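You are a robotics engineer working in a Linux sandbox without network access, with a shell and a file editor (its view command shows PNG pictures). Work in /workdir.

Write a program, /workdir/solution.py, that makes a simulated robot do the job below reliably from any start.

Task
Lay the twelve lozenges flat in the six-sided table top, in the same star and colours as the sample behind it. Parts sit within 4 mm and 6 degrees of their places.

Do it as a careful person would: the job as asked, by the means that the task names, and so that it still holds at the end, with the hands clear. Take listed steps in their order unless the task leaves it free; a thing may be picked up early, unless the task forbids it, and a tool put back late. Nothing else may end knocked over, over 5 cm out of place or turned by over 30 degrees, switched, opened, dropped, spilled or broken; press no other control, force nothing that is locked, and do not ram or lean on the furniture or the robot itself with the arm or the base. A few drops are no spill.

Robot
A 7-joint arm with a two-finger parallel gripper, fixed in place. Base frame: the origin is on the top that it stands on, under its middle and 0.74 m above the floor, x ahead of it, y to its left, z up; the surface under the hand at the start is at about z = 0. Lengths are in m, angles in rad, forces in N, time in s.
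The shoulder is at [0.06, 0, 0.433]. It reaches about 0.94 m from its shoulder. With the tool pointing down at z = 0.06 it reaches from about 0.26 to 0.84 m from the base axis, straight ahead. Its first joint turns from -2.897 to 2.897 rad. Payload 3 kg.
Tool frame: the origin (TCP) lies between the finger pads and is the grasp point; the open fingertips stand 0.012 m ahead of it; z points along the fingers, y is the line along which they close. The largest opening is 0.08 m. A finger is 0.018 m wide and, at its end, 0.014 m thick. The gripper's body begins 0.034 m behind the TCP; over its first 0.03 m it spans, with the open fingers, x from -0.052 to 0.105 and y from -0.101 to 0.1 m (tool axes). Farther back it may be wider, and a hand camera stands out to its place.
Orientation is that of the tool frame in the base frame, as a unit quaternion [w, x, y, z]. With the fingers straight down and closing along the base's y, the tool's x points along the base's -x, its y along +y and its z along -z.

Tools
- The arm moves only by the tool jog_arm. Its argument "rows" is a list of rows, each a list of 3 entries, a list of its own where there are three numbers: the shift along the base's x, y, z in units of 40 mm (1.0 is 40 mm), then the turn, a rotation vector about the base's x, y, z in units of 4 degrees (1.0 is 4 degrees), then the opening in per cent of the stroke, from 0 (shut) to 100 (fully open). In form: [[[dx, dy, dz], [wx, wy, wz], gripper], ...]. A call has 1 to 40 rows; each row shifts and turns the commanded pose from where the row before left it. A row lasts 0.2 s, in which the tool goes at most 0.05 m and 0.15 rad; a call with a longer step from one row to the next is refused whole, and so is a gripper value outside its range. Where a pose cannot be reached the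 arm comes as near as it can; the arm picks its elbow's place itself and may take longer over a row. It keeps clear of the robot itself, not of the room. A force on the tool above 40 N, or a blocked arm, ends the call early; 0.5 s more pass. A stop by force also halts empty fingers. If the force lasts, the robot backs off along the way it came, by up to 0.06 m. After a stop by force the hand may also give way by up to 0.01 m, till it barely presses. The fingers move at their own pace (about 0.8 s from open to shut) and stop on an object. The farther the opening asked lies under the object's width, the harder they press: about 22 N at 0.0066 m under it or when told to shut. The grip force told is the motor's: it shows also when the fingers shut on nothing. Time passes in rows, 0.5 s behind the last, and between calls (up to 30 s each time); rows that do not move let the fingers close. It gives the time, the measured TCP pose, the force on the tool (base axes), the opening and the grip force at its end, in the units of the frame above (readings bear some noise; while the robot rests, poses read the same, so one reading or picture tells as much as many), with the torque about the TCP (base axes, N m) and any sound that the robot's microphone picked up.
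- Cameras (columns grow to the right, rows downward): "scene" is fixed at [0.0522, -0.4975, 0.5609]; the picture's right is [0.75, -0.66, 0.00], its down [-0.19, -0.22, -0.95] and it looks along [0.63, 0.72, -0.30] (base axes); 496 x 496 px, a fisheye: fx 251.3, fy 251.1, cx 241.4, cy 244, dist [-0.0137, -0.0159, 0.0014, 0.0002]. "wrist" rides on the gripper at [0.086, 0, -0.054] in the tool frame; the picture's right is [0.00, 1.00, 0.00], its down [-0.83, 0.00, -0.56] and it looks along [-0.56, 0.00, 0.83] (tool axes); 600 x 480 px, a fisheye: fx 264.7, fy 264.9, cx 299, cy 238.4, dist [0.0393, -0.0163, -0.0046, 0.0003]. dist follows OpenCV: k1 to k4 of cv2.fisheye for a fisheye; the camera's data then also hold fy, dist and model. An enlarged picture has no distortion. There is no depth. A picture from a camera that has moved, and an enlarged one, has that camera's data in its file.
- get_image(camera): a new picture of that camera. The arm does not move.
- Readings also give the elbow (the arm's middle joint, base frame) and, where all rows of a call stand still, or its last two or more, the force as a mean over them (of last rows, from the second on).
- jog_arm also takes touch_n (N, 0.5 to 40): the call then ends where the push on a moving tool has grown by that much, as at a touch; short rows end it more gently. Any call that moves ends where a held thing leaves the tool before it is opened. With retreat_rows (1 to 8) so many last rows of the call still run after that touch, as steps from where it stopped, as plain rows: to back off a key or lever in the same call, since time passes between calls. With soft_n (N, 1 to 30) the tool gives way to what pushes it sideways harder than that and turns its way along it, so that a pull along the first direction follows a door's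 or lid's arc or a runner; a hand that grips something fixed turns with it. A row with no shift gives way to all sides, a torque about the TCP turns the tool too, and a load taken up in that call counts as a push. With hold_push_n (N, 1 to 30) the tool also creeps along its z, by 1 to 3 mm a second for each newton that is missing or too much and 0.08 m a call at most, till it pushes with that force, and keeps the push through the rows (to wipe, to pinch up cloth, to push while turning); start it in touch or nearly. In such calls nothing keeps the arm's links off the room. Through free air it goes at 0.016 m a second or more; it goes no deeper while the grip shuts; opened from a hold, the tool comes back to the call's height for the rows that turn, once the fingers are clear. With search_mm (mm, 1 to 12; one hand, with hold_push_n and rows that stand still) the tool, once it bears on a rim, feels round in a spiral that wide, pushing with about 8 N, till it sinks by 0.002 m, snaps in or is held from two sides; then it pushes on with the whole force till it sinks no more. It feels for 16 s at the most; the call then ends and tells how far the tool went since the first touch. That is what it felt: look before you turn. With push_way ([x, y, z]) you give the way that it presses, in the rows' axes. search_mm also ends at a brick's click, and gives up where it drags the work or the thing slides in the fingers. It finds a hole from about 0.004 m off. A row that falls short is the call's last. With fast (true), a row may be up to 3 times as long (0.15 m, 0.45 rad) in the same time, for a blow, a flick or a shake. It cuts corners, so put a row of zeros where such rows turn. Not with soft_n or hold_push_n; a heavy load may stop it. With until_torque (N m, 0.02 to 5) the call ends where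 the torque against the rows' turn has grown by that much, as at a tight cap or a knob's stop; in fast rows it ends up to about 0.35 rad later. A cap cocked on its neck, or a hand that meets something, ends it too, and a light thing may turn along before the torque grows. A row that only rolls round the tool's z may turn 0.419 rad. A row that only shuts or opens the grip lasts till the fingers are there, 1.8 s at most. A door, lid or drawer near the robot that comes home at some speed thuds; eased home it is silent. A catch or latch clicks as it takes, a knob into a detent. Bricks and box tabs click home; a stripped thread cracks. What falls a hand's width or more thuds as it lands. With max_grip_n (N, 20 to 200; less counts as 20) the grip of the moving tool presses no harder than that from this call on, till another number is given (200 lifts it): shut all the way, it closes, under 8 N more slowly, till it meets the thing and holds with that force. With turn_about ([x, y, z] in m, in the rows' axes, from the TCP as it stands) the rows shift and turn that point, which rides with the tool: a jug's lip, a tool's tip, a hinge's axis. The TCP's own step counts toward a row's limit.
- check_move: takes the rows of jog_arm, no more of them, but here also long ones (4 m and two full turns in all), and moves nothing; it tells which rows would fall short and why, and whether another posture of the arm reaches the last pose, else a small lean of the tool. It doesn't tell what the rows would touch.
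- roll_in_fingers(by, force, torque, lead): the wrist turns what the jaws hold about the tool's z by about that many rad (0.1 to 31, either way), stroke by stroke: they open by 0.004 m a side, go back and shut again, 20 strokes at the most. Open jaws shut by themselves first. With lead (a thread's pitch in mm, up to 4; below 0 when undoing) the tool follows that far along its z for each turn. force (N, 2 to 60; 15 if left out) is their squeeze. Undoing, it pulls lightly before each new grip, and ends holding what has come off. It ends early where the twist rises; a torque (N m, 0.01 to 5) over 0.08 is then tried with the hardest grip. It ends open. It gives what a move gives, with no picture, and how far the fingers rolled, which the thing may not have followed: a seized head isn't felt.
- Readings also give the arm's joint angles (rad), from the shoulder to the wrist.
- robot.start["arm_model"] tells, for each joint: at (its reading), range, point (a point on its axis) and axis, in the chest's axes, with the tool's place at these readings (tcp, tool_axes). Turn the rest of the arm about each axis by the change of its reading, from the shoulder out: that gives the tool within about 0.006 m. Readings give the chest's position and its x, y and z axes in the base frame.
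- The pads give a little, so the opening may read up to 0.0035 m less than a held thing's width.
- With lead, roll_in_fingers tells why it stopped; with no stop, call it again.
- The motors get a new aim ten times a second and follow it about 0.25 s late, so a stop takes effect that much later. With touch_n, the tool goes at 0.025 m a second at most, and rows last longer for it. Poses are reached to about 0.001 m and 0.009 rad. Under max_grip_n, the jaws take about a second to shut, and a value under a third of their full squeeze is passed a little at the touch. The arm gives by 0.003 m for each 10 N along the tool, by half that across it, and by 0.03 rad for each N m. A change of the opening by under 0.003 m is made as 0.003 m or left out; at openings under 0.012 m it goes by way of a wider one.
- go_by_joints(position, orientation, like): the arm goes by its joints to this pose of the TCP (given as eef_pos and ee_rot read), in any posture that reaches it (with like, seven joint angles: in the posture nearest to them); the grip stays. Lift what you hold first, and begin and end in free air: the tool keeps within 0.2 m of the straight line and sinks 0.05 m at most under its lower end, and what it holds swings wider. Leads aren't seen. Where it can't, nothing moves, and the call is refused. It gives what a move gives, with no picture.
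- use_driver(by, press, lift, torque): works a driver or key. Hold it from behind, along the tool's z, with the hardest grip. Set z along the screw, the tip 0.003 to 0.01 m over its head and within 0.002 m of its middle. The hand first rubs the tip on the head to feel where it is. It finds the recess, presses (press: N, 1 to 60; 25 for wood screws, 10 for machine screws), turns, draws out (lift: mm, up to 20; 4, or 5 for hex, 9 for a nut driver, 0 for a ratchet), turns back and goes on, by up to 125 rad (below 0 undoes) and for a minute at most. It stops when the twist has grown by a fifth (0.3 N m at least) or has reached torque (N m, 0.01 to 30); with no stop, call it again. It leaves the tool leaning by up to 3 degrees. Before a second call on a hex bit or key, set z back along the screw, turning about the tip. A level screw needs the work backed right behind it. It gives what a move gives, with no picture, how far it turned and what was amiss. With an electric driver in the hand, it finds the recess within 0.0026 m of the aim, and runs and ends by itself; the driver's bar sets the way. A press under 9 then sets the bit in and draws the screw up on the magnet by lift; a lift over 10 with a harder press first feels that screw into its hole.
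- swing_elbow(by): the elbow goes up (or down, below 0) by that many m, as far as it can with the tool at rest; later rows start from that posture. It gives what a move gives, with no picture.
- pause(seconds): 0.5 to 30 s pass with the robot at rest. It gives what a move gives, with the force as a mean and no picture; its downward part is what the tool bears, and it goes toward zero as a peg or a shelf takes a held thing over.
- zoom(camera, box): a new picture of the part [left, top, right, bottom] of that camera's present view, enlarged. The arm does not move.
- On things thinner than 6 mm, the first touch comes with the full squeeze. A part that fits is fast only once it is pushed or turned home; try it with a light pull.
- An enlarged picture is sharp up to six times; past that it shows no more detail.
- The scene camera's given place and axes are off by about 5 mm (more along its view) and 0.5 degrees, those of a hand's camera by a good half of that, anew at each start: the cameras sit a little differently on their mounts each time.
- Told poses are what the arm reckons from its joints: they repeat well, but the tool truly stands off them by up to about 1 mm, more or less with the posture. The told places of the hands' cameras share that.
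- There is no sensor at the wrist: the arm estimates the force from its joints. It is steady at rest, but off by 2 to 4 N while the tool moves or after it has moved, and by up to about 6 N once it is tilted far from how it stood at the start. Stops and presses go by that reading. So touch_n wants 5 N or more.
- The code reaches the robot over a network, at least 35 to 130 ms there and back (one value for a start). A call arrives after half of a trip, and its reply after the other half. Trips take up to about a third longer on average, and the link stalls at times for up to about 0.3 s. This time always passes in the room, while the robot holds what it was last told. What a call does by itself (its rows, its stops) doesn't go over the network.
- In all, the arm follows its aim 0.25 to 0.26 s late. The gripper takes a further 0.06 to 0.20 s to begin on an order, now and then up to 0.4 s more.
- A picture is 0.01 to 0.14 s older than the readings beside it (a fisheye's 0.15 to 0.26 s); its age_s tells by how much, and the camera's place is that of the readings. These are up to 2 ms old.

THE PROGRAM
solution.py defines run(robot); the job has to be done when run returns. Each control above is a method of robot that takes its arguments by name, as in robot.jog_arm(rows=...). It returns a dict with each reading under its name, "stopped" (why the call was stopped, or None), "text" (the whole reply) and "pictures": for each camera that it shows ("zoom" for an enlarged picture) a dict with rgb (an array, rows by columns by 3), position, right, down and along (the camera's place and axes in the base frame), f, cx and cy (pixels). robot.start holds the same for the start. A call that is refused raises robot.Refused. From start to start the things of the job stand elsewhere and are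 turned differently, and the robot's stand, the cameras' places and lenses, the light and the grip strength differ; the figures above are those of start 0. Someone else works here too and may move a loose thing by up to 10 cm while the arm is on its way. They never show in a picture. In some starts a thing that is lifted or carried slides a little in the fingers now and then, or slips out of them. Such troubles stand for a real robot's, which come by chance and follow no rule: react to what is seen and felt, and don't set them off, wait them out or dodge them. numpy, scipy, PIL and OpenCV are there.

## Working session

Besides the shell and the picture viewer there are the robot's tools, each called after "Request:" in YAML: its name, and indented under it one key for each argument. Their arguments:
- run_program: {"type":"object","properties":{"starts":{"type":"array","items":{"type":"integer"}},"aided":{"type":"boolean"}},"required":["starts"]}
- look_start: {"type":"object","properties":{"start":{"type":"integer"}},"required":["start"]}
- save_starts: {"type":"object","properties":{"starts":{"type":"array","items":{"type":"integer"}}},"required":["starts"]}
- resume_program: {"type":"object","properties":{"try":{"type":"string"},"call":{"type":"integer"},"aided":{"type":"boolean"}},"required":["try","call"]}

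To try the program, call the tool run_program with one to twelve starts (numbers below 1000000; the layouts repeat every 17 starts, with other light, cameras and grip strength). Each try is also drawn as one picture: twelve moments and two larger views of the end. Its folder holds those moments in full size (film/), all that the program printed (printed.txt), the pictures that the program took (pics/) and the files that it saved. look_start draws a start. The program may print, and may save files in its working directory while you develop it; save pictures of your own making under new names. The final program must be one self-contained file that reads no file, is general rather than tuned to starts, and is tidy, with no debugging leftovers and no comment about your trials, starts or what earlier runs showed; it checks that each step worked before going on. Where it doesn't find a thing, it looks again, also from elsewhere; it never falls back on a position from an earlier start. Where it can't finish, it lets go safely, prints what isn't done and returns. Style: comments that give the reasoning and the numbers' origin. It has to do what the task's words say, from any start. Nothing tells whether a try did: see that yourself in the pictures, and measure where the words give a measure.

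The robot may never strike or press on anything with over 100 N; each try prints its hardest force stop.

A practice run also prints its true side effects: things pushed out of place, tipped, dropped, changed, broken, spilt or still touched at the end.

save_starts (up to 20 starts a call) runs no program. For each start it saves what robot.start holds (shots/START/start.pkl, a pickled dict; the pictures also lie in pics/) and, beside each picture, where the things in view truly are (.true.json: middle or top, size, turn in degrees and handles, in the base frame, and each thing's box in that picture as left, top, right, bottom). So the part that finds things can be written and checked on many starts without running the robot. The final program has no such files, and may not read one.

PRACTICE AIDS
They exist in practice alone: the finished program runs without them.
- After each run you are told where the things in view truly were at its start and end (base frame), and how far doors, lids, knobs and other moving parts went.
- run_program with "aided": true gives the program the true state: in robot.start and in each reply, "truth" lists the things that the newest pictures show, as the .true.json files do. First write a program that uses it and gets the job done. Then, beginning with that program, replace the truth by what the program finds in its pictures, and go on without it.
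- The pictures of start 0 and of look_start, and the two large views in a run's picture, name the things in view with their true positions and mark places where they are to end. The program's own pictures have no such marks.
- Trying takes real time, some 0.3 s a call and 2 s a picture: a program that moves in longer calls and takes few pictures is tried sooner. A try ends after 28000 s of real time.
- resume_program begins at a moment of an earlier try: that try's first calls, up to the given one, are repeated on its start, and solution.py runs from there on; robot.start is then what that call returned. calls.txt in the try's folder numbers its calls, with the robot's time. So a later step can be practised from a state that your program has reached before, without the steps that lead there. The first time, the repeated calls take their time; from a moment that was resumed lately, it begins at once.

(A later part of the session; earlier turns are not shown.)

```bash
cd /workdir && wc -l src/*.py && cat src/p1_geometry.py src/p2_vision.py
```

```text
  157 src/p1_geometry.py
  269 src/p2_vision.py
  263 src/p3_finding.py
  134 src/p4_arm.py
  520 src/p5_job.py
 1343 total
import itertools
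from dataclasses import dataclass

import cv2
import numpy as np
from scipy.cluster.hierarchy import fclusterdata
from scipy.ndimage import gaussian_filter1d, maximum_filter
from scipy.optimize import linear_sum_assignment
from scipy.spatial.transform import Rotation

# ---------------------------------------------------------------- sizes (m, rad)

# A lozenge is a prism on a 60 degree rhombus. Its frame lies in the middle of its top face,
# with x along the long diagonal.
SIDE, THICK = 0.061, 0.017
FLATS = SIDE * np.sin(np.pi / 3)        # between two parallel sides; also half the long diagonal

# The table top is a hexagonal tray. Its frame lies in its middle at the height of the rim,
# with x toward the side that faces the sample. Widths are from the middle to a side.
TRAY_OUTER, TRAY_INNER = 0.1385, 0.108
RIM_Z, FLOOR_Z = 0.020, 0.008
LAID_Z = FLOOR_Z + THICK                # top face of a lozenge that lies in the tray

# Laid edge to edge, the pattern is 2.3 mm narrower all round than the tray. The cells' middles
# are set so far out that the corners meet the rim and each joint is 1.3 mm wide.
CORNER_RADIUS, STAR_RADIUS = 1.5 * SIDE + 0.0026, FLATS + 0.0013

# The sample leans back on a stand; this is the height of its pattern's middle.
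SAMPLE_Z, SAMPLE_LEAN = 0.1535, np.radians(14.5)

# The robot: where its first joint's axis stands, and the tool's axes when it points down.
AXIS = np.array([0.06, 0.0])
DOWN = np.diag([-1.0, 1.0, -1.0])
ROLL_MIDDLE = np.radians(45)            # the last joint turns 164 degrees to either side of this
TIP = 0.012                             # fingertips ahead of the grasp point
STROKE = 0.08


# ---------------------------------------------------------------- geometry

def frame(position=(0, 0, 0), turn=(0, 0, 0)):
    """A 4 x 4 pose from a position and a rotation vector."""
    pose = np.eye(4)
    pose[:3, :3] = Rotation.from_rotvec(turn).as_matrix()
    pose[:3, 3] = position
    return pose


def level(x, y, z, yaw):
    return frame((x, y, z), (0, 0, yaw))


def apply(pose, points):
    return np.asarray(points) @ pose[:3, :3].T + pose[:3, 3]


def inverse(pose):
    return np.linalg.inv(pose)


def shifted(pose, shift):
    moved = pose.copy()
    moved[:3, 3] += shift
    return moved


def difference(goal, pose):
    """Shift and rotation vector, in base axes, that take pose to goal."""
    turn = Rotation.from_matrix(goal[:3, :3] @ pose[:3, :3].T).as_rotvec()
    return np.r_[goal[:3, 3] - pose[:3, 3], turn]


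def advanced(pose, step):
    """The pose after a step of the kind that difference() gives."""
    moved = shifted(pose, step[:3])
    moved[:3, :3] = Rotation.from_rotvec(step[3:]).as_matrix() @ pose[:3, :3]
    return moved


def yaw_of(pose):
    return np.arctan2(pose[1, 0], pose[0, 0])


def tilt_of(pose):
    return np.arccos(min(1.0, abs(pose[2, 2])))


def twins(pose):
    """A lozenge looks the same after half a turn."""
    return pose, pose @ level(0, 0, 0, np.pi)


def aligned(pose, like):
    """The twin of a lozenge's pose that is turned most like another."""
    return max(twins(pose), key=lambda twin: twin[:3, 0] @ like[:3, 0])


def heading(angle):
    return np.array([np.cos(angle), np.sin(angle), 0.0])


def apart(a, b):
    """Distance between two poses, seen from above."""
    return np.linalg.norm(a[:2, 3] - b[:2, 3])


class Prism:
    """A convex prism that hangs from its top face, which lies at z = 0 of its frame."""

    def __init__(self, corners, height):
        self.height = height
        self.starts = np.array([(x, y, 0.0) for x, y, *_ in corners])
        self.ends = np.roll(self.starts, -1, axis=0)
        outward = np.cross(self.ends - self.starts, (0, 0, 1))
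        self.normals = outward / np.linalg.norm(outward, axis=1, keepdims=True)
        self.offsets = (self.normals * self.starts).sum(axis=1)
        self.stretches = round(np.linalg.norm(outward[0]) / 0.012)      # per side, to fit edges by
        self.rim = np.linspace(self.starts, self.ends, 10, endpoint=False).reshape(-1, 3)

    def corners(self, margin):
        """The corners of the prism, grown by about that much all round."""
        top = self.starts * (1 + margin / self.offsets[0]) + (0, 0, margin)
        return np.vstack([top, top - (0, 0, self.height + 2 * margin)])

    def outside(self, points):
        """How far points lie outside the outline, seen along the prism's z."""
        return (points @ self.normals.T - self.offsets).max(axis=-1)

    def clearance(self, points):
        """A lower bound of the points' distance from the solid; below 0 inside it."""
        z = points[..., 2]
        return np.maximum(self.outside(points), np.maximum(z, -self.height - z))


def hexagon(to_side, height):
    return Prism([heading(np.pi / 6 + k * np.pi / 3) * to_side / np.cos(np.pi / 6)
                  for k in range(6)], height)


LOZENGE = Prism([(FLATS, 0), (0, SIDE / 2), (-FLATS, 0), (0, -SIDE / 2)], THICK)
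TRAY = hexagon(TRAY_OUTER, RIM_Z)
RECESS = hexagon(TRAY_INNER, RIM_Z - FLOOR_Z)
SAMPLE = hexagon(TRAY_OUTER, 0.13)      # with the strut behind it
SAMPLE_FOOT = Prism([(0.13, 0.115), (-0.055, 0.115), (-0.055, -0.115), (0.13, -0.115)], 0.04)

# Points spread over the inner 60 % of a lozenge's top face, to read its colour.
FACE = np.array([(FLATS * (u + v) / 2, SIDE * (u - v) / 4, 0.0)
                 for u in np.linspace(-0.6, 0.6, 5) for v in np.linspace(-0.6, 0.6, 5)])


def pattern(corner_radius, star_radius):
    """The twelve cells in a hexagon's frame: six across its corners, then the star's six points."""
    corners = [level(*heading(a) * corner_radius, a + np.pi / 2)
               for a in np.radians(np.arange(30, 360, 60))]
    star = [level(*heading(a) * star_radius, a) for a in np.radians(np.arange(0, 360, 60))]
    return corners + star


# ---------------------------------------------------------------- pictures

# Colours are taken as (lightness, red - green, green - blue) of the square roots of the pixel
# values: on that scale a wood keeps nearly the same two chroma values in light and in shade.
# Lightness counts less, since shadows change it too.
COLOUR_AXES = np.array([[0, 0.4, 0], [1, -1, 0], [0, 1, -1]], np.float32)


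class View:
    """One picture of the hand camera. What shows the hand itself is blanked out with NaN."""

    def __init__(self, picture, tool, mount):
        self.lens = picture
        self.tool = tool
        self.mount = mount                  # the camera's pose on the tool, shared by all views
        self.image = cv2.GaussianBlur(np.sqrt(picture["rgb"].astype(np.float32)), (0, 0), 0.6)
        self.image = self.image @ COLOUR_AXES.T
        # Outside the lens's circle the picture is black all over.
        height, width = self.image.shape[:2]
        rows, columns = np.indices((height, width))
        outer = np.hypot(columns - picture["cx"], rows - picture["cy"]) > 0.47 * width
        mask = (outer & (cv2.blur(picture["rgb"].max(axis=2), (3, 3)) < 14)).astype(np.uint8)
        mask = cv2.dilate(mask, np.ones((9, 9), np.uint8))
        # The gripper's body fills the picture below its front edge.
        edge = self.pixels(apply(tool, [(0.03, y, -0.037) for y in np.linspace(-0.13, 0.13, 27)]))
        cv2.fillPoly(mask, [np.vstack([edge, (width, height), (0, height)]).astype(np.int32)], 1)
        self.image[mask > 0] = np.nan

    @property
    def pose(self):
        return self.tool @ self.mount

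    def blank(self, points):
        """Takes a near thing out of the picture, so that its edges are not mistaken for others."""
        mask = np.zeros(self.image.shape[:2], np.uint8)
        cv2.fillConvexPoly(mask, cv2.convexHull(self.pixels(points).round().astype(np.int32)), 1)
        self.image[mask > 0] = np.nan

    def blank_fingers(self, opening):
        profile = ((-0.001, 0.014), (0.018, 0.014), (-0.001, -0.012), (0.038, -0.03),
                   (0.008, -0.04), (0.038, -0.04))
        for side in (-1, 1):
            self.blank(apply(self.tool, [(x, side * (opening / 2 + y), z)
                                         for x in (-0.012, 0.012) for y, z in profile]))

    def pixels(self, points):
        """Projection by OpenCV's fisheye model."""
        x, y, z = np.moveaxis(apply(inverse(self.pose), points), -1, 0)
        off_axis = np.hypot(x, y) + 1e-12
        angle = np.minimum(np.arctan2(off_axis, z), 1.5)
        scale = angle * np.polyval([*self.lens["dist"][::-1], 1], angle ** 2) / off_axis
        return np.stack([self.lens["cx"] + self.lens["f"] * scale * x,
                         self.lens["cy"] + self.lens["fy"] * scale * y], axis=-1)

    def colours(self, points):
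        """The colour at each point in space; NaN where the picture does not show it."""
        where = self.pixels(points).astype(np.float32)
        grid = where.reshape(-1, where.shape[-2], 2)
        read = cv2.remap(self.image, grid, None, cv2.INTER_LINEAR, borderValue=(np.nan,) * 3)
        return read.reshape(*where.shape[:-1], 3)

    def pixel_size(self, point):
        return np.linalg.norm(point - self.pose[:3, 3]) / self.lens["f"]


def outline_candidates(views, shape, middle, reach, step):
    """Level poses, at the height of middle and within reach of it, where shape's outline shows.

    Each view is redrawn as seen from above. Edges at that height coincide in all views and
    edges at other heights do not, so the mean edge strength picks out the right ones. The
    best come first.
    """
    ticks = np.arange(-reach, reach + step / 2, step)
    plane = np.stack([*np.meshgrid(ticks, ticks), np.zeros((len(ticks),) * 2)], axis=-1) + middle
    half = 0.4 * np.linalg.norm(shape.ends[0] - shape.starts[0]) / step
    u, v = np.meshgrid(*[np.arange(-int(half) - 2, int(half) + 3)] * 2)
    directions = np.radians(np.arange(0, 180, 5))
    strength = np.zeros((len(directions), len(ticks), len(ticks)), np.float32)
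    weight = np.zeros_like(strength)
    for view in views:
        flat = cv2.GaussianBlur(view.colours(plane), (5, 5), 1.0)
        slopes = [cv2.Sobel(flat, cv2.CV_32F, *order) / 2 for order in ((1, 0), (0, 1))]
        seen = np.isfinite(slopes[0] + slopes[1]).all(axis=2)
        slopes = [np.where(seen[..., None], slope, 0) for slope in slopes]
        sharpness = np.linalg.norm(plane - view.pose[:3, 3], axis=2) ** -3.0 * seen
        for k, a in enumerate(directions):
            cos, sin = float(np.cos(a)), float(np.sin(a))
            line = np.clip(1 - abs(u * cos + v * sin), 0, 1) * (abs(v * cos - u * sin) <= half)
            across = cv2.filter2D(slopes[0] * cos + slopes[1] * sin, -1, line / line.sum())
            strength[k] += sharpness * np.tanh(np.linalg.norm(across, axis=2) / 1.5)
            weight[k] += sharpness
    strength /= weight + 1e-6
    # The outline repeats after half a turn (lozenge) or a sixth of one (hexagon).
    yaws = directions if len(shape.starts) == 4 else directions[:12]
    score = np.zeros((len(yaws), len(ticks), len(ticks)), np.float32)
    for k, yaw in enumerate(yaws):
        turn = level(0, 0, 0, yaw)
        for centre, normal in zip(apply(turn, (shape.starts + shape.ends) / 2),
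                                  apply(turn, shape.normals)):
            index = round(np.degrees(np.arctan2(normal[1], normal[0])) / 5) % len(directions)
            move = np.float32([[1, 0, -centre[0] / step], [0, 1, -centre[1] / step]])
            score[k] += cv2.warpAffine(strength[index], move, score.shape[1:]) / len(shape.starts)
    peaks = (score == maximum_filter(score, (7, 9, 9), mode="wrap")) & (score > 0.3)
    found = sorted(np.argwhere(peaks), key=lambda peak: -score[tuple(peak)])
    return (level(*plane[row, column], yaws[k]) for k, row, column in found[:500])


# ---------------------------------------------------------------- fitting shapes to edges

# An edge is looked for at these offsets, as shares of the reach; a few more serve the smoothing.
TICKS = np.arange(-21, 22) / 16
SCATTER = np.random.default_rng(0).uniform(-1, 1, (3000, 6))


@dataclass
class Edges:
    """Short stretches of a shape's edges and where one view shows them; a row per stretch."""
    points: np.ndarray          # on the shape, in its frame
    place: np.ndarray           # which stretch of the outline it is, counted round the shape
    sharp: np.ndarray           # whether it is the top's edge with the background right behind it
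    normals: np.ndarray         # square to the edge and to the line of sight, in base axes
    span: np.ndarray            # how far to either side it was looked for
    strength: np.ndarray        # the change of colour at each of the TICKS
    seen_at: np.ndarray         # the likeliest edge, in the base frame
    contrast: np.ndarray
    sigma: np.ndarray           # how well that is known

    def errors(self, pose):
        return ((self.seen_at - apply(pose, self.points)) * self.normals).sum(axis=1)

    def weights(self, pose, spread):
        """Inverse variances, cut down for faint edges and for those far from the fit."""
        scale = np.hypot(self.sigma, spread)
        return (np.clip(self.contrast / 0.6 - 0.3, 0, 1) / self.sigma ** 2
                / (1 + (self.errors(pose) / (2 * scale)) ** 2) ** 2)

    def slopes(self, pose, about):
        """How the errors fall as the shape is shifted, and turned about a point."""
        arms = apply(pose, self.points) - about
        return np.hstack([self.normals, np.cross(arms, self.normals)])

    def merits(self, pose, steps):
        """How much of the shape would lie on edges after each of these steps."""
        ticks = self.slopes(pose, pose[:3, 3]) @ steps.T / self.span[:, None] - TICKS[0]
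        index = np.clip(ticks / (TICKS[1] - TICKS[0]) + 1.5, 0, len(TICKS) + 1).astype(int)
        table = np.pad(np.tanh(self.strength / 1.5), ((0, 0), (1, 1)))
        return np.where(self.sharp, 1, 0.6) @ np.take_along_axis(table, index, axis=1)


def find_edges(view, shape, pose, reach, clearance=None):
    """Looks for the shape's edges up to reach to either side of where pose puts them.

    Of a side that faces the camera, both the top edge and the foot are used, but count less: the
    one fades when top and side are lit alike, the other in its own shadow. clearance, if given,
    knows the things around, and the stretches that they hide are left out.
    """
    eye = view.pose[:3, 3]
    along = np.linspace(0.07, 0.93, 5 * shape.stretches)[:, None]
    tops = shape.starts[:, None] + along * (shape.ends - shape.starts)[:, None]
    tops = tops.reshape(-1, 5, 3)
    facing = np.repeat(shape.normals @ apply(inverse(pose), eye) - shape.offsets, shape.stretches)
    place = np.r_[np.arange(len(tops)), np.flatnonzero(facing > 0)]
    local = np.vstack([tops, tops[facing > 0] - (0, 0, shape.height)])
    points = apply(pose, local)
    middles = points[:, 2]
    distance = np.linalg.norm(eye - middles, axis=1)
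    rays = (eye - middles) / distance[:, None]
    normals = np.cross(points[:, 1] - points[:, 0], rays)
    normals /= np.linalg.norm(normals, axis=1, keepdims=True)
    pixel = distance / view.lens["f"]
    span = np.maximum(reach, 3 * pixel)
    across = (span[:, None] * TICKS)[..., None] * normals[:, None]
    profile = view.colours(points[:, :, None] + across[:, None]).mean(axis=1)
    # Scaled so that a sharp step reads about as its height.
    strength = np.linalg.norm(gaussian_filter1d(profile, 2.5, 1, order=1, mode="nearest"), axis=2)
    strength *= 2.5 * np.hypot(2.5, 16 * pixel / span)[:, None]
    shown = np.isfinite(strength).all(axis=1)
    if clearance:
        sight = middles[:, None] + rays[:, None] * np.arange(0.003, 0.045, 0.004)[:, None]
        shown &= clearance(sight).min(axis=1) > -0.0005
    if not shown.any():
        return None

    before, here, after = strength[:, :-2], strength[:, 1:-1], strength[:, 2:]
    crests = np.where((here >= before) & (here > after), here, 0)
    # Any clear edge counts the same, so that a neighbour's stronger one does not win.
    best = np.arange(len(here)), np.argmax(np.tanh(crests) * np.exp(-TICKS[1:-1] ** 2), axis=1)
    bend = np.minimum(before - 2 * here + after, -1e-6)[best]
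    offset = span * (TICKS[1:-1][best[1]] - np.clip((after - before)[best] / bend / 2, -1, 1) / 16)
    wall = np.maximum(shape.height * facing[place] / distance, 0)       # how wide the side looks
    sigma = np.hypot(np.hypot(0.4 * pixel, 0.00015), np.minimum(wall / 2, pixel))
    columns = (local[:, 2], place, wall == 0, normals, span, strength,
               middles + offset[:, None] * normals, crests[best], sigma)
    return Edges(*(column[shown] for column in columns))


def settle(seen, pose, start, sigma, reach):
    """The pose that suits the edges best, given that it is within about sigma of start."""
    prior = np.diag(np.asarray(sigma, float) ** -2)
    for spread in reach / 2 ** np.arange(1, 5):
        matrix, pull = prior.copy(), prior @ difference(start, pose)
        for edges in seen:
            slopes, weights = edges.slopes(pose, pose[:3, 3]), edges.weights(pose, spread)
            matrix += slopes.T @ (slopes * weights[:, None])
            pull += slopes.T @ (weights * edges.errors(pose))
        pose = advanced(pose, np.linalg.solve(matrix, pull))
    return pose


def fit(views, shape, start, sigma, clearance=None):
    """Moves a pose onto the shape's edges. sigma is how far it may be off: x, y, z and turns.

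    Single edges are easily mistaken for each other, so the whole outline is first tried at poses
    scattered ever more closely round the best one. Gives the pose and its support: the share of
    the outline that was found there, for the worst side and on the whole.
    """
    def look(reach):
        return [edges for view in views if (edges := find_edges(view, shape, pose, reach, clearance))]

    pose, spread = start, 2 * np.asarray(sigma, float)
    while spread[:3].max() > 0.0025:
        seen, best = look(1.2 * spread[:3].max()), np.zeros(6)
        for scale in (1, 0.4) if seen else ():
            steps = np.vstack([best, best + scale * spread * SCATTER])
            best = steps[np.argmax(sum(edges.merits(pose, steps) for edges in seen))]
        pose, spread = advanced(pose, best), spread / 3
    for reach in (0.002, 0.0012):
        seen = look(reach)
        pose = settle(seen, pose, start, sigma, reach)
    hits, total = np.zeros((2, len(shape.starts) * shape.stretches))
    for edges in seen:
        near = (abs(edges.errors(pose)) < 0.0005 + 2 * edges.sigma) & (edges.contrast > 0.45)
        hits[np.unique(edges.place[near])] += 1 / edges.span.min()
        total[np.unique(edges.place)] += 1 / edges.span.min()
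    hits, total = (tally.reshape(-1, shape.stretches).sum(axis=1) for tally in (hits, total))
    shares = hits / np.maximum(total, 1e-9)
    return pose, (shares.min(), shares.mean())


def calibrate(views, tray, mount):
    """Fits the tray's pose and, in place, the camera's mount to the tray's outer edge.

    Views with the hand turned different ways tell the two apart. Gives the tray's pose.
    """
    # The mount is good to about 3 mm and 0.3 degrees; the tray lies level on the bench.
    prior = np.diag(np.array([0.004] * 3 + [0.01] * 3 + [0.1, 0.1, 0.001, 1e-3, 1e-3, 1]) ** -2)
    given = mount.copy()
    for reach in (0.012, 0.007, 0.004, 0.002, 0.0015):
        seen = [(view, edges) for view in views if (edges := find_edges(view, TRAY, tray, reach))]
        change = np.zeros(12)
        on_bench = level(*tray[:2, 3], RIM_Z, yaw_of(tray))
        rest = np.r_[difference(given, mount), difference(on_bench, tray)]
        rows, errors, weights = [], [], []
        for view, edges in seen:
            top = edges.sharp
            by_camera = -edges.slopes(tray, view.pose[:3, 3]) @ np.kron(np.eye(2), view.tool[:3, :3])
            rows.append(np.hstack([by_camera, edges.slopes(tray, tray[:3, 3])])[top])
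            errors.append(edges.errors(tray)[top])
            weights.append(edges.weights(tray, 1.0)[top])
        rows, errors, weights = np.vstack(rows), np.concatenate(errors), np.concatenate(weights)
        for spread in reach / 2 ** np.arange(5):
            robust = weights / (1 + (errors - rows @ change) ** 2 / (spread ** 2 + 0.0006 ** 2)) ** 2
            change = np.linalg.solve(prior + rows.T @ (rows * robust[:, None]),
                                     prior @ rest + rows.T @ (robust * errors))
        mount[:] = advanced(mount, change[:6])
        tray = advanced(tray, change[6:])
    return tray
```

```bash
cd /workdir && cat src/p3_finding.py
```

```text
# ---------------------------------------------------------------- finding things

WOODS = 3                               # a light one, a red one and a dark one

# Bright light washes a wood's colour out. These axes discount that: along each, one wood varies
# by about 0.25 between sun and shade, while the woods lie 1.5 and more apart on the first.
TONE_AXES = np.array([[0.5, 1.85, -1], [0, 0.3, 0.6], [-0.4, 0, 0]])

ANYHOW = [0.007, 0.007, 0.005, 0.2, 0.2, 0.1]       # how far one that may be tilted may be off


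def tone_at(views, points):
    """The tone of a surface and how uneven it is, from the views that show most of its points."""
    reads, weights = [], []
    for view in views:
        colours = view.colours(points)
        colours = colours[np.isfinite(colours).all(axis=1)]
        if len(colours) > 0.7 * len(points):
            middle = np.median(colours, axis=0)
            reads.append([*middle, abs((colours - middle) @ TONE_AXES[0]).mean()])
            weights.append(view.pixel_size(points.mean(axis=0)) ** -2)
    mean = np.average(reads, axis=0, weights=weights) if reads else np.full(4, np.nan)
    return TONE_AXES @ mean[:3], mean[3]


def wall_contrast(views, pose):
    """A gap between laid pieces has a lozenge's outline too, but shows their walls within it.

    Gives how far the tone differs from the middle's, at the side where that is plainest.
    """
    depth, contrasts = 0.009, [0.0]
    for view in views:
        eye = apply(inverse(pose), view.pose[:3, 3])
        middle, _ = tone_at([view], apply(pose, 0.6 * FACE))
        for start, end, normal in zip(LOZENGE.starts, LOZENGE.ends, LOZENGE.normals):
            inset = depth * (FLATS / 2 - normal @ eye) / np.linalg.norm(eye)
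            if inset > 0.001 + 3 * view.pixel_size(pose[:3, 3]):
                wall = np.linspace(start, end, 15)[4:-4] - (0, 0, depth)
                contrasts.append(np.linalg.norm(tone_at([view], apply(pose, wall))[0] - middle))
    return np.nanmax(contrasts)


def find_tray(views):
    """The tray's pose, up to a sixth of a turn, or None."""
    seeds = outline_candidates(views, TRAY, np.array([0.3, 0, RIM_Z]), 0.75, 0.005)
    fits = [fit(views, TRAY, seed, [0.005, 0.005, 0.002, 0.005, 0.005, 0.04])
            for seed in itertools.islice(seeds, 4)]
    pose, (_, support) = max(fits, key=lambda found: found[1][1], default=(None, (0, 0)))
    return pose if support > 0.53 else None


def find_sample(views, tray):
    """The pose of the sample's face, with x up along it, or None.

    It is looked for behind each side of the tray that faces away from the robot. No colours are
    assumed: the right pose is the one where each cell is of one colour and its neighbours differ.
    """
    cells = pattern(1.5 * SIDE, FLATS)
    spots = np.array([apply(cell, 0.62 * np.vstack([LOZENGE.starts, FACE[12]])) for cell in cells])
    first, second = np.array([pair for pair in itertools.combinations(range(12), 2)
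                              if apart(cells[pair[0]], cells[pair[1]]) < 1.05 * SIDE]).T
    upright = frame(turn=(0, SAMPLE_LEAN - np.pi / 2, 0))

    def best(stands):
        points = np.array([apply(stand @ upright, spots) for stand in stands])
        merit = np.zeros(len(stands))
        for view in views:
            colours = view.colours(points.reshape(len(stands), -1, 3)).reshape(points.shape)
            mean = colours.mean(axis=2)
            uneven = np.linalg.norm(colours - mean[:, :, None], axis=3).mean(axis=2)
            contrast = np.linalg.norm(mean[:, first] - mean[:, second], axis=2)
            merit += np.nansum(np.tanh(contrast) - np.tanh(uneven[:, first] + uneven[:, second]),
                               axis=1)
        return stands[np.argmax(merit)], merit.max()

    outward = tray[:3, 3] - (*AXIS, 0)
    sides = [level(*tray[:2, 3], SAMPLE_Z, yaw) for yaw in yaw_of(tray) + np.arange(6) * np.pi / 3
             if heading(yaw) @ outward > 0]
    offsets = [level(x, y, 0, yaw) for x in np.arange(0.17, 0.37, 0.015)
               for y in np.arange(-0.2, 0.2, 0.012) for yaw in np.radians(np.arange(-24, 25, 8))]
    stand, _ = max((best([side @ offset for offset in offsets]) for side in sides),
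                   key=lambda found: found[1])
    stand, merit = best([stand @ level(0.004 * x, 0.003 * y, 0, 0.03 * yaw)
                         for x, y, yaw in itertools.product(range(-4, 5), repeat=3)])
    # One clear view of the whole pattern gives about 0.6 for each of its 18 joints.
    return stand @ upright if merit > 9 else None


def read_sample(views, sample):
    """Each wood's tone and each cell's wood, or None if a cell is not in view."""
    tones = np.array([tone_at(views, apply(sample @ cell, FACE))[0]
                      for cell in pattern(1.5 * SIDE, FLATS)])
    if not np.isfinite(tones).all():
        return None
    kinds = fclusterdata(tones, WOODS, "maxclust", method="ward") - 1
    return np.array([tones[kinds == k].mean(axis=0) for k in range(WOODS)]), kinds


def flat(off):
    """How far a lozenge that lies flat may be from its supposed pose."""
    return [off, off, 0.0001, 0.001, 0.001, off / FLATS]


def facing(sample):
    """The way from the sample's front to its back."""
    return np.arctan2(-sample[0, 1], sample[1, 1])


@dataclass(eq=False)
class Lozenge:
    """A piece as last seen, or a cell of the pattern as it is to be filled."""
    pose: np.ndarray
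    wood: int = -1
    tone: np.ndarray = None
    uneven: float = 0.0
    support: float = 0.0
    slides: int = 0

    @property
    def is_flat(self):
        """Whether it lies on the bench or on the tray's floor, and not on an edge or another."""
        return tilt_of(self.pose) < 0.04 and self.pose[2, 3] < LAID_Z + 0.003

    def lies_in(self, cell, shift=0.0022, turn=np.radians(3.5)):
        miss = difference(aligned(self.pose, cell.pose), cell.pose)
        return (self.wood == cell.wood and np.linalg.norm(miss[:3]) < shift
                and np.linalg.norm(miss[3:]) < turn)


class Bench:
    """What is known of the things on the bench."""

    def __init__(self, tray, sample, woods, kinds):
        # The sample is copied as if it were laid on its back: its top is the tray's far side.
        yaw = max(yaw_of(tray) + np.arange(6) * np.pi / 3,
                  key=lambda yaw: np.cos(yaw - facing(sample)))
        self.tray = level(*tray[:2, 3], RIM_Z, yaw)
        self.sample = sample
        self.woods = woods
        laid = shifted(self.tray, (0, 0, LAID_Z - RIM_Z))
        self.cells = [Lozenge(laid @ cell, kind)
                      for cell, kind in zip(pattern(CORNER_RADIUS, STAR_RADIUS), kinds)]
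        self.pieces = []

    def fixtures(self, points):
        """The points' distance from the sample, and from a wall that may stand right behind it."""
        foot = level(*self.sample[:2, 3], SAMPLE_FOOT.height, facing(self.sample))
        return np.min([SAMPLE.clearance(apply(inverse(self.sample), points)),
                       SAMPLE_FOOT.clearance(apply(inverse(foot), points)),
                       (foot[:3, 3] - points) @ self.tray[:3, 0] + SAMPLE.height], axis=0)

    def clearance(self, points, skip=None):
        """The points' distance from the bench, the tray and the near pieces but one."""
        local = apply(inverse(self.tray), points)
        in_recess = np.minimum(-RECESS.outside(local), local[..., 2] + RECESS.height)
        gaps = np.minimum(points[..., 2], np.maximum(TRAY.clearance(local), in_recess))
        low, high = points.reshape(-1, 3).min(axis=0), points.reshape(-1, 3).max(axis=0)
        for piece in self.pieces:
            middle = piece.pose[:3, 3]
            if piece is not skip and np.linalg.norm(middle - np.clip(middle, low, high)) < 0.075:
                gaps = np.minimum(gaps, LOZENGE.clearance(apply(inverse(piece.pose), points)))
        return gaps

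    def room(self, pose, skip=None):
        """The gap all round a lozenge at this pose, taken at half its height."""
        points = np.vstack([LOZENGE.rim, FACE]) - (0, 0, THICK / 2)
        return self.clearance(apply(pose, points), skip).min()

    def over_tray(self, pose):
        return TRAY.outside(apply(inverse(self.tray) @ pose, LOZENGE.rim)).min() < -0.003

    def anchor(self, view, skip=None):
        """Corrects a view's pose by the edges of the tray and then of the pieces laid in it.

        The told pose is off by a millimetre or two, differently in each posture of the arm.
        Gives the correction.
        """
        parts = [(TRAY, self.tray, None)] + [
            (LOZENGE, piece.pose, piece) for piece in self.pieces
            if piece is not skip and any(piece.lies_in(cell) for cell in self.cells)]
        tray = self.tray
        for reach, count in ((0.004, 1), (0.002, None), (0.0015, None)):
            seen = []
            for shape, pose, piece in parts[:count]:
                offset = inverse(self.tray) @ pose
                back = self.tray @ inverse(tray)
                edges = find_edges(view, shape, tray @ offset, reach,
                                   lambda points: self.clearance(apply(back, points), piece))
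                if edges:
                    edges.points = apply(offset, edges.points)
                    edges.sigma = np.hypot(edges.sigma, 0.0005 if piece else 0)
                    seen.append(edges)
            tray = settle(seen, tray, self.tray, [0.0012, 0.0012, 0.0005] + [0.003] * 3, reach)
        fix = self.tray @ inverse(tray)
        view.tool = fix @ view.tool
        return fix

    def measure(self, views, pose, sigma, skip=None):
        """The lozenge that lies within about sigma of pose, or None if there is none."""
        shown = [view for view in views
                 if np.isfinite(view.colours(apply(pose, FACE))).mean() > 0.7]
        views = sorted(shown, key=lambda view: view.pixel_size(pose[:3, 3]))[:4]
        pose, (worst, mean) = fit(views, LOZENGE, pose, sigma,
                                  lambda points: self.clearance(points, skip))
        if worst > 0.25 and mean > 0.68:
            return Lozenge(pose, -1, *tone_at(views, apply(pose, FACE)), mean)
        return None

    def take_stock(self, views, earlier):
        """Finds the pieces: flat on the bench, flat in the tray, and then in any other pose."""
        def is_piece(piece):
            gap = piece.is_flat and self.over_tray(piece.pose) and wall_contrast(views, piece.pose) > 0.85
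            return (np.linalg.norm(self.woods - piece.tone, axis=1).min() < 2 and piece.uneven < 0.3
                    and not gap and self.fixtures(piece.pose[:3, 3]) > 0)

        def add(seeds, sigma, support=0.0):
            found = [piece for seed in seeds if (piece := self.measure(views, seed, sigma))]
            for piece in sorted(found, key=lambda piece: -piece.support):
                if piece.support > support and self.room(piece.pose) > -0.003 and is_piece(piece):
                    self.pieces.append(piece)

        def seeds(height, reach, count, possible):
            if len(self.pieces) >= len(self.cells):
                return []
            outlines = outline_candidates(views, LOZENGE, np.array([*self.tray[:2, 3], height]),
                                          reach, 0.004)
            return list(itertools.islice((seed for seed in outlines if possible(seed)
                                          and self.room(seed) > -0.007
                                          and self.fixtures(seed[:3, 3]) > 0), count))

        def near_a_prop(pose):
            return (apart(pose, self.tray) < TRAY_OUTER + 0.09 or self.fixtures(pose[:3, 3]) < 0.06
                    or any(apart(pose, piece.pose) < 0.1 for piece in self.pieces))

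        def empty_cells():
            return [cell.pose for cell in self.cells if self.room(cell.pose) > -0.007]

        add(seeds(THICK, 0.66, 30, lambda pose: not self.over_tray(pose)), flat(0.003))
        add(empty_cells(), flat(0.0015), 0.85)
        add(empty_cells() + seeds(LAID_Z, TRAY_INNER, 20, self.over_tray), flat(0.003))
        for height in (0.026, 0.034, 0.042):
            add(seeds(height, 0.66, 25, near_a_prop), ANYHOW, 0.8)
        # A fallen piece may hide others. What cannot be made out under it has not moved.
        for fallen in [piece for piece in self.pieces if not piece.is_flat]:
            for view in views:
                view.blank(apply(fallen.pose, LOZENGE.corners(0.002)))
            add(empty_cells(), flat(0.002))
            self.pieces += [piece for piece in earlier if piece.is_flat and self.room(piece.pose) > -0.003
                            and apart(piece.pose, fallen.pose) < 0.08]
        self.sort_woods()

    def sort_woods(self):
        """Gives each piece its wood. The sample is lit otherwise than the bench, so the tones are
        matched as a set, which a common shift does not upset. Then the pieces' own tones count."""
        tones = np.array([piece.tone for piece in self.pieces]).reshape(-1, 3)
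        kinds = np.array([cell.wood for cell in self.cells])
        pieces, cells = linear_sum_assignment(((tones[:, None] - self.woods[kinds]) ** 2).sum(axis=2))
        for wood in set(kinds[cells]):
            self.woods[wood] = np.median(tones[pieces[kinds[cells] == wood]], axis=0)
        for piece in self.pieces:
            piece.wood = np.argmin(np.linalg.norm(self.woods - piece.tone, axis=1))
```

```bash
cd /workdir && cat src/p4_arm.py; sed -n 1,260p src/p5_job.py
```

```text
# ---------------------------------------------------------------- the arm

def polar(pose):
    """A tool pose as (radius, bearing, height, roll, lean out, lean aside) about the first joint.

    Paths that are straight in these numbers go round the base, and since the roll is counted
    within the last joint's range, they never wind that joint past its ends.
    """
    x, y = pose[:2, 3] - AXIS
    bearing = np.arctan2(y, x)
    turn = Rotation.from_rotvec((0, 0, -bearing)) * Rotation.from_matrix(pose[:3, :3] @ DOWN)
    roll = 2 * np.arctan2(*turn.as_quat()[2:])
    aside, out, _ = (turn * Rotation.from_rotvec((0, 0, -roll))).as_rotvec()
    roll = (roll - ROLL_MIDDLE + np.pi) % (2 * np.pi) + ROLL_MIDDLE - np.pi
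    return np.array([np.hypot(x, y), bearing, pose[2, 3], roll, out, aside])


def from_polar(radius, bearing, height, roll=0.0, out=0.0, aside=0.0):
    pose = level(*(AXIS + radius * heading(bearing)[:2]), height, bearing)
    pose = pose @ frame(turn=(aside, out, 0)) @ level(0, 0, 0, roll)
    pose[:3, :3] = pose[:3, :3] @ DOWN
    return pose


def path(poses, length=0.045, angle=0.135):
    """The steps from the first pose through the others; by default just under a row's limits."""
    def between(a, b, count):
        return [from_polar(*numbers) for numbers in np.linspace(a, b, count + 1)]

    steps = []
    for a, b in itertools.pairwise(map(polar, poses)):
        sixths = np.array([difference(*pair) for pair in itertools.pairwise(between(a, b, 6))])
        longest = (np.linalg.norm(sixths.reshape(6, 2, 3), axis=2) / (length, angle)).max()
        steps += between(a, b, int(np.ceil(6 * longest - 1e-3)))[1:]
    return steps


class Arm:
    """Moves the tool to poses in the base frame and takes pictures with the hand camera."""

    def __init__(self, robot):
        self.robot = robot
        self._read(robot.start)
        camera = robot.start["pictures"]["wrist"]
        axes = Rotation.from_matrix(np.transpose([camera[k] for k in ("right", "down", "along")]))
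        self.mount = inverse(self.pose) @ frame(camera["position"], axes.as_rotvec())
        self.aim = self.pose
        self.opening = self.width

    def _read(self, reply):
        w, *xyz = reply["ee_rot"]
        self.pose = frame(reply["eef_pos"], Rotation.from_quat([*xyz, w]).as_rotvec())
        self.width = reply["width"]
        self.swivel = abs(reply["joint angles"][2])     # 0 with the elbow straight up

    def _rows(self, steps):
        changes = [difference(b, a) for a, b in itertools.pairwise([self.aim, *steps])]
        return [[(change[:3] / 0.04).tolist(), (np.degrees(change[3:]) / 4).tolist(),
                 float(np.clip(100 * self.opening / STROKE, 0, 100))] for change in changes]

    def _jog(self, steps, **guard):
        """Runs the steps; false if they were stopped or fell short."""
        for first in range(0, len(steps), 40):
            part = steps[first:first + 40]
            reply = self.robot.jog_arm(rows=self._rows(part), **guard)
            self._read(reply)
            miss = difference(self.pose, part[-1])
            if reply["stopped"] or np.linalg.norm(miss[:3]) > 0.006 or abs(miss[3:]).max() > 0.04:
                self.aim = self.pose
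                return False
            # Rows count from the commanded pose, which is not told. Friction leaves the tool a
            # little short of it, so the reckoning is drawn only half way to each reading.
            self.aim = advanced(part[-1], miss / 2)
        return True

    def move(self, *poses):
        """Through free air at full speed. A still row lets the arm settle for a picture."""
        return self._jog(path([self.aim, *poses]) + [poses[-1]])

    def feel(self, *poses):
        """Slowly, ending at a touch of 7 N; on the move the force reading is off by up to 4 N."""
        return self._jog(path([self.aim, *poses], 0.0025, 0.02) + [poses[-1]], touch_n=7)

    def press_along(self, *poses):
        """Slowly through the poses, at whatever height keeps the tool pressing down with 8 N."""
        steps = [shifted(step, (0, 0, self.aim[2, 3] - step[2, 3]))
                 for step in path([self.aim, *poses], 0.003, 0.025)]
        steps = [self.aim] * 4 + steps + [steps[-1] if steps else self.aim] * 2
        rows = self._rows(steps)
        for first in range(0, len(rows), 40):
            self._read(self.robot.jog_arm(rows=rows[first:first + 40], hold_push_n=8,
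                                          push_way=[0, 0, -1]))
        self.aim = self.pose

    def grip(self, opening):
        self.opening = opening
        self._jog([self.aim] * 3)

    def _repose(self, control, **arguments):
        """A change of posture. Where the robot finds none, the one it has must do."""
        try:
            self._read(control(**arguments))
            self.aim = self.pose
        except self.robot.Refused:
            pass

    def raise_elbow(self):
        """The arm swings its elbow aside near the base and leaves it there, which costs reach."""
        if self.swivel > 0.3:
            self._repose(self.robot.swing_elbow, by=0.2)

    def untwist(self):
        """High above the bench: back to the plain posture, if the shoulder has turned over."""
        if self.swivel > 1.3:
            bearing = np.clip(polar(self.pose)[1], -1, 1)
            goal = from_polar(0.4, bearing, 0.42)
            self.move(goal)
            *xyz, w = Rotation.from_matrix(goal[:3, :3]).as_quat().tolist()
            self._repose(self.robot.go_by_joints, position=goal[:3, 3].tolist(),
                         orientation=[w, *xyz], like=[bearing, -0.3, 0, 2.65, 0, 1.0, 0])

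    def reaches(self, *poses):
        rows = self._rows(path([self.aim, *poses], 0.2, 0.6))
        return not rows or "would fall short" not in self.robot.check_move(rows=rows)

    def picture(self):
        return View(self.robot.get_image(camera="wrist")["pictures"]["wrist"], self.pose, self.mount)

    def look(self):
        view = self.picture()
        view.blank_fingers(self.width)
        return view


# ---------------------------------------------------------------- the hand's poses

FINGER_GAP = 0.0015     # the fingers stay this far from other things: the pose is good to 1 mm
OPEN = FLATS + 0.010    # the opening for taking a lozenge and for letting it go
CARRY_Z = 0.07          # of the TCP: low, so that a piece that slips does not fall far
RING = 0.34             # a radius at which the hand turns freely between the base and the sample
LEAN = np.radians(14)   # higher up, the hand leans out so far, or the elbow would fold to its stop

# Points on the hand in the tool frame: the gripper's body, the camera across it, the wrist.
BODY = np.array(
    [(x, y, z) for z in (-0.034, -0.065, -0.1)
     for xs, ys in (((-0.034, 0, 0.034), np.linspace(-0.101, 0.101, 9)),
                    ((-0.052, 0.07, 0.105), (-0.05, 0, 0.05))) for x in xs for y in ys]
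    + [heading(a) * 0.09 + (0, 0, z) for a in np.arange(16) * np.pi / 8 for z in (-0.14, -0.2, -0.3)])


def fingers(opening):
    """Points on the fingers, which are 18 x 14 mm at the tip and thicker farther up."""
    return np.array([(x, side * (opening / 2 + y), z) for side in (-1, 1) for x in (-0.009, 0, 0.009)
                     for y, z in ((0.001, TIP), (0.007, TIP), (0.014, TIP), (0.02, 0))])


def fingertips_at(point, yaw, pitch):
    """The tool's pose with the middle of its tips at a point, pitched about the closing line."""
    pose = level(*point, yaw) @ frame(turn=(0, pitch, 0)) @ frame((0, 0, TIP))
    pose[:3, :3] = pose[:3, :3] @ DOWN
    return pose


def grasps(most_pitch, depths, shifts):
    """Tool poses in a lozenge's frame that grip two parallel sides, each with a cost.

    The pads stay flat on the sides at any pitch, which extends the reach inward and outward.
    A depth is that of the fingers' lowest corner under the top; a shift runs along the sides.
    """
    pitches = np.radians(np.arange(-most_pitch, most_pitch + 1, 6))
    return [(fingertips_at(shift * heading(yaw) - (0, 0, depth - 0.009 * abs(np.sin(pitch))), yaw, pitch),
             10 * abs(pitch) + 700 * (depths[0] - depth) + 150 * abs(shift))
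            for yaw in np.radians((30, -30)) for pitch in pitches
            for depth in depths for shift in shifts]


# Held by its top 10 mm, a piece still enters its gap by 5 mm before the fingers have to stop.
LAYING = grasps(12, [0.010], [0])
CLEARING = grasps(42, [0.013, 0.008, 0.0045], [0, -0.01, 0.01])


def above(tool):
    return shifted(tool, (0, 0, max(CARRY_Z - tool[2, 3], 0.03)))


def backed_off(tool):
    """The pose as high as that, but on the tool's own axis."""
    return shifted(tool, tool[:3, 2] * (above(tool) - tool)[2, 3] / tool[2, 2])


def strain(tool):
    """How awkward a pose is for the arm; infinite if it is not a centimetre inside its reach.

    By the arm's model, the tool reaches from 0.24 to 0.78 m when it points down at the bench.
    Leaning the hand adds 0.43 m per rad to that inward and 0.16 m per rad outward.
    """
    radius, _, _, roll, lean, _ = polar(tool)
    spare = min(radius + 0.43 * lean - 0.252, 0.768 - radius - 0.16 * lean)
    if spare < 0 or abs(roll - ROLL_MIDDLE) > np.radians(150) or tilt_of(tool) > 0.85:
        return np.inf
    # With no roll, the camera looks away from the robot and from glare.
    return abs(roll) / 2 + max(0, 0.8 - spare / 0.04)


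# ---------------------------------------------------------------- the job

class Setback(Exception):
    """A step did not work out. The job goes on after a fresh look at everything."""


class Job:
    def __init__(self, robot):
        self.arm = Arm(robot)
        self.bench = None
        self.held = None            # the piece in the fingers
        self.in_hand = None         # its pose in the tool frame
        self.lain = []              # the points on the bench where pieces were first found
        self.reachable = {}         # the robot's answers, by tool pose
        self.trying = None          # the tool pose of the step under way
        self.failed = []            # those of the steps that went wrong
        self.idle = 0               # rounds since the pattern last grew

    # ---- getting about

    def is_free(self, way):
        """Whether the hand, and what it holds, can go this way without touching anything."""
        tools = path([self.arm.aim, *way], 0.02, 0.1)[1:]
        low = fingers(OPEN)
        if self.held:
            low = np.vstack([low, apply(self.in_hand, LOZENGE.rim - (0, 0, THICK))])
        return (all(self.bench.fixtures(apply(tool, BODY)).min() > 0.008
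                    and self.bench.clearance(apply(tool, low)).min() > 0.005 for tool in tools)
                and self.arm.reaches(*way))

    def route(self, goal):
        """Poses that lead to the goal, or None: in to a radius where the hand can turn, round,
        and out again. It goes higher only if something is in the way."""
        ends = polar(self.arm.aim), polar(goal)
        for outer, height in ((0.42, 0), (RING, 0), (0.42, 0.1), (RING, 0.13), (RING, 0.33)):
            (leave, up), (arrive, over) = [
                [from_polar(np.clip(radius, RING, outer), bearing, h, roll, LEAN * (h > 0.11))
                 for h in (max(z, min(height, 0.1)), max(z, height))]
                for radius, bearing, z, roll, *_ in ends]
            rise, sink = (shifted(pose, (0, 0, max(0, min(height, 0.1) - pose[2, 3])))
                          for pose in (self.arm.aim, goal))
            way = [rise, leave, up, over, arrive, sink, goal]
            if self.is_free(way):
                return way
        return None

    def travel(self, goal):
        self.arm.raise_elbow()
        way = self.route(goal)
        if not (way and self.arm.move(*way)):
            raise Setback("the move was cut short" if way else "there was no free way")

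    def can_work_at(self, tool):
        """Whether the arm gets to this low pose, clear of the room and of the robot itself."""
        if (min(self.bench.fixtures(apply(pose, BODY)).min() for pose in (tool, above(tool))) < 0.012
                or self.bench.clearance(apply(tool, BODY)).min() < 0.005):
            return False
        key = tool.round(3).tobytes()
        if key not in self.reachable:
            ends = [from_polar(0.36, bearing, 0.13, roll)
                    for _, bearing, _, roll, *_ in map(polar, (self.arm.aim, tool))]
            # The pose will be corrected by a few millimetres, so it is tried that much worse.
            radius, bearing, *_ = polar(tool)
            worse = shifted(tool, 0.005 * np.sign(radius - 0.5) * heading(bearing) - (0, 0, 0.003))
            self.reachable[key] = self.arm.reaches(*ends, backed_off(worse), worse)
        return self.reachable[key]

    def effort(self, tool):
        """The cost of working at a pose. What went wrong once is next tried in another way."""
        misses = [abs(difference(tool, failed)) for failed in self.failed if apart(tool, failed) < 0.015]
        return strain(tool) + 2 * sum(miss[3:].max() < 0.08 for miss in misses)

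    def rise(self):
        """Up from wherever the hand is, to where it passes over everything."""
        if self.arm.aim[2, 3] < CARRY_Z - 0.005:
            self.arm.move(above(self.arm.aim))
        _, bearing, height, *_ = polar(self.arm.aim)
        inside = from_polar(RING + 0.01, bearing, max(height, 0.14), 0, LEAN)
        self.arm.move(*(self.bench and self.route(inside) or [above(self.arm.aim), inside]))
        self.arm.raise_elbow()
        self.arm.move(from_polar(RING + 0.01, bearing, 0.33, 0, LEAN))
        self.arm.untwist()

    # ---- looking

    def survey(self):
        """Finds everything anew; after rounds that brought nothing, from more and other places."""
        attempt = max(self.idle - 1, 0)
        radius, height, turn = ((0.36, 0.33, 0), (0.44, 0.38, 12), (0.35, 0.32, -10))[attempt % 3]
        sweep = 112 if attempt else 80
        bearings = np.radians(np.arange(-sweep, sweep + 1, 32) + turn)
        if polar(self.arm.aim)[1] > 0:
            bearings = bearings[::-1]
        self.arm.opening = STROKE
        self.rise()
        views = [self.arm.look() for bearing in bearings
                 if self.arm.move(from_polar(radius, bearing, height, 0, LEAN))]
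        tray = find_tray(views)
        sample = None if tray is None else find_sample(views, tray)
        if sample is None:
            raise Setback("the table top and its sample were not both found")
        # From a little higher and with the hand upright, it does not hide the sample's top.
        self.arm.move(from_polar(0.42, polar(sample)[1], 0.40))
        views.append(self.arm.look())
        reading = read_sample(views, sample)
        if reading is None:
            raise Setback("the sample's pattern was not all in view")
        earlier = self.bench.pieces if self.bench else []
        self.bench = Bench(tray, sample, *reading)
        close = self.tray_views(np.radians(turn))
        self.bench = Bench(calibrate(views + close, tray, self.arm.mount), sample, *reading)
        for view in close:
            self.bench.anchor(view)
        self.bench.take_stock(views + close, earlier)
        self.lain = self.lain or [np.array([*piece.pose[:2, 3], THICK])
                                  for piece in self.bench.pieces]
        self.reachable.clear()

    def tray_views(self, turn):
        """Close views of the tray with the hand turned four ways."""
        radius, bearing, *_ = polar(self.bench.tray)
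        views = []
        for height, roll in ((0.14, -1.3), (0.14, 2.4), (0.14, 1.2), (0.17, 0)):
            way = self.route(from_polar(max(radius + 0.02, RING), bearing, height, roll + turn, LEAN))
            if way and self.arm.move(*way):
                views.append(self.arm.look())
        return views

    def recheck(self, piece):
        """Measures a piece from where the hand is, since it may have moved. Gives the change
        from true poses to those that the arm would tell there."""
        view = self.arm.look()
        fix = self.bench.anchor(view, piece) if self.bench.over_tray(piece.pose) else np.eye(4)
        sigma = flat(0.003) if piece.is_flat else [0.0015] * 3 + [0.02] * 3
        seen = self.bench.measure([view], piece.pose, sigma, piece)
        if seen is None or np.linalg.norm(seen.tone - self.bench.woods[piece.wood]) > 1.6:
            raise Setback("a lozenge is not where it was expected")
        piece.pose = seen.pose
        return inverse(fix)

    def look_at_held(self, anchor=False):
        """Measures how the piece sits in the fingers. Gives the change from true poses to told
        ones, which is found from the tray in the same picture if anchor is set."""
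        if not abs(self.arm.width - FLATS) < 0.004:
            raise Setback("the fingers do not hold a lozenge")
        view = self.arm.picture()
        view.tool = np.eye(4)
        # Between the pads it can slide along the tool's x and z, and turn about its y.
        fits = [fit([view], LOZENGE, self.in_hand, sigma) for sigma in (
            [0.001] * 3 + [0.01] * 3, [0.006, 0.001, 0.004, 0.03, 0.15, 0.02])]
        (kept, (_, support)), (slid, (_, slid_support)) = fits
        if max(support, slid_support) < 0.7:
            raise Setback("the lozenge was not made out in the fingers")
        self.in_hand = slid if slid_support > support + 0.04 else kept
        if not anchor:
            return np.eye(4)
        view.tool = self.arm.pose
        view.blank_fingers(self.arm.width)
        view.blank(apply(view.tool @ self.in_hand, LOZENGE.corners(0.002)))
        return inverse(self.bench.anchor(view))

    # ---- handling

    def take(self, piece, grasp):
        """Grips a piece and lifts it."""
        self.trying = piece.pose @ grasp
        self.arm.opening = OPEN
        self.travel(backed_off(self.trying))
        to_told = self.recheck(piece)
        tool = to_told @ piece.pose @ grasp
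        self.arm.move(shifted(tool, -0.022 * tool[:3, 2]))
        if not self.arm.feel(tool):
            raise Setback("the fingers did not get down beside the lozenge")
        self.arm.grip(0)
        self.held, self.in_hand = piece, inverse(grasp)
        self.bench.pieces.remove(piece)
        self.arm.move(backed_off(tool))
        self.look_at_held()

    def drop_needed(self, tool):
        """How far above this pose the piece is let go, so that the fingers touch nothing."""
        lifts = np.arange(0, 0.03, 0.0005)
        points = apply(tool, np.vstack([fingers(FLATS), fingers(OPEN + 0.002)]))
        gaps = self.bench.clearance(points + lifts[:, None, None] * (0, 0, 1)).min(axis=1)
        return lifts[np.argmax(np.r_[gaps[:-1] >= FINGER_GAP, True])]

    def way_in(self, goal):
        """The pose near the goal at which a piece goes down with the widest gap round it."""
```

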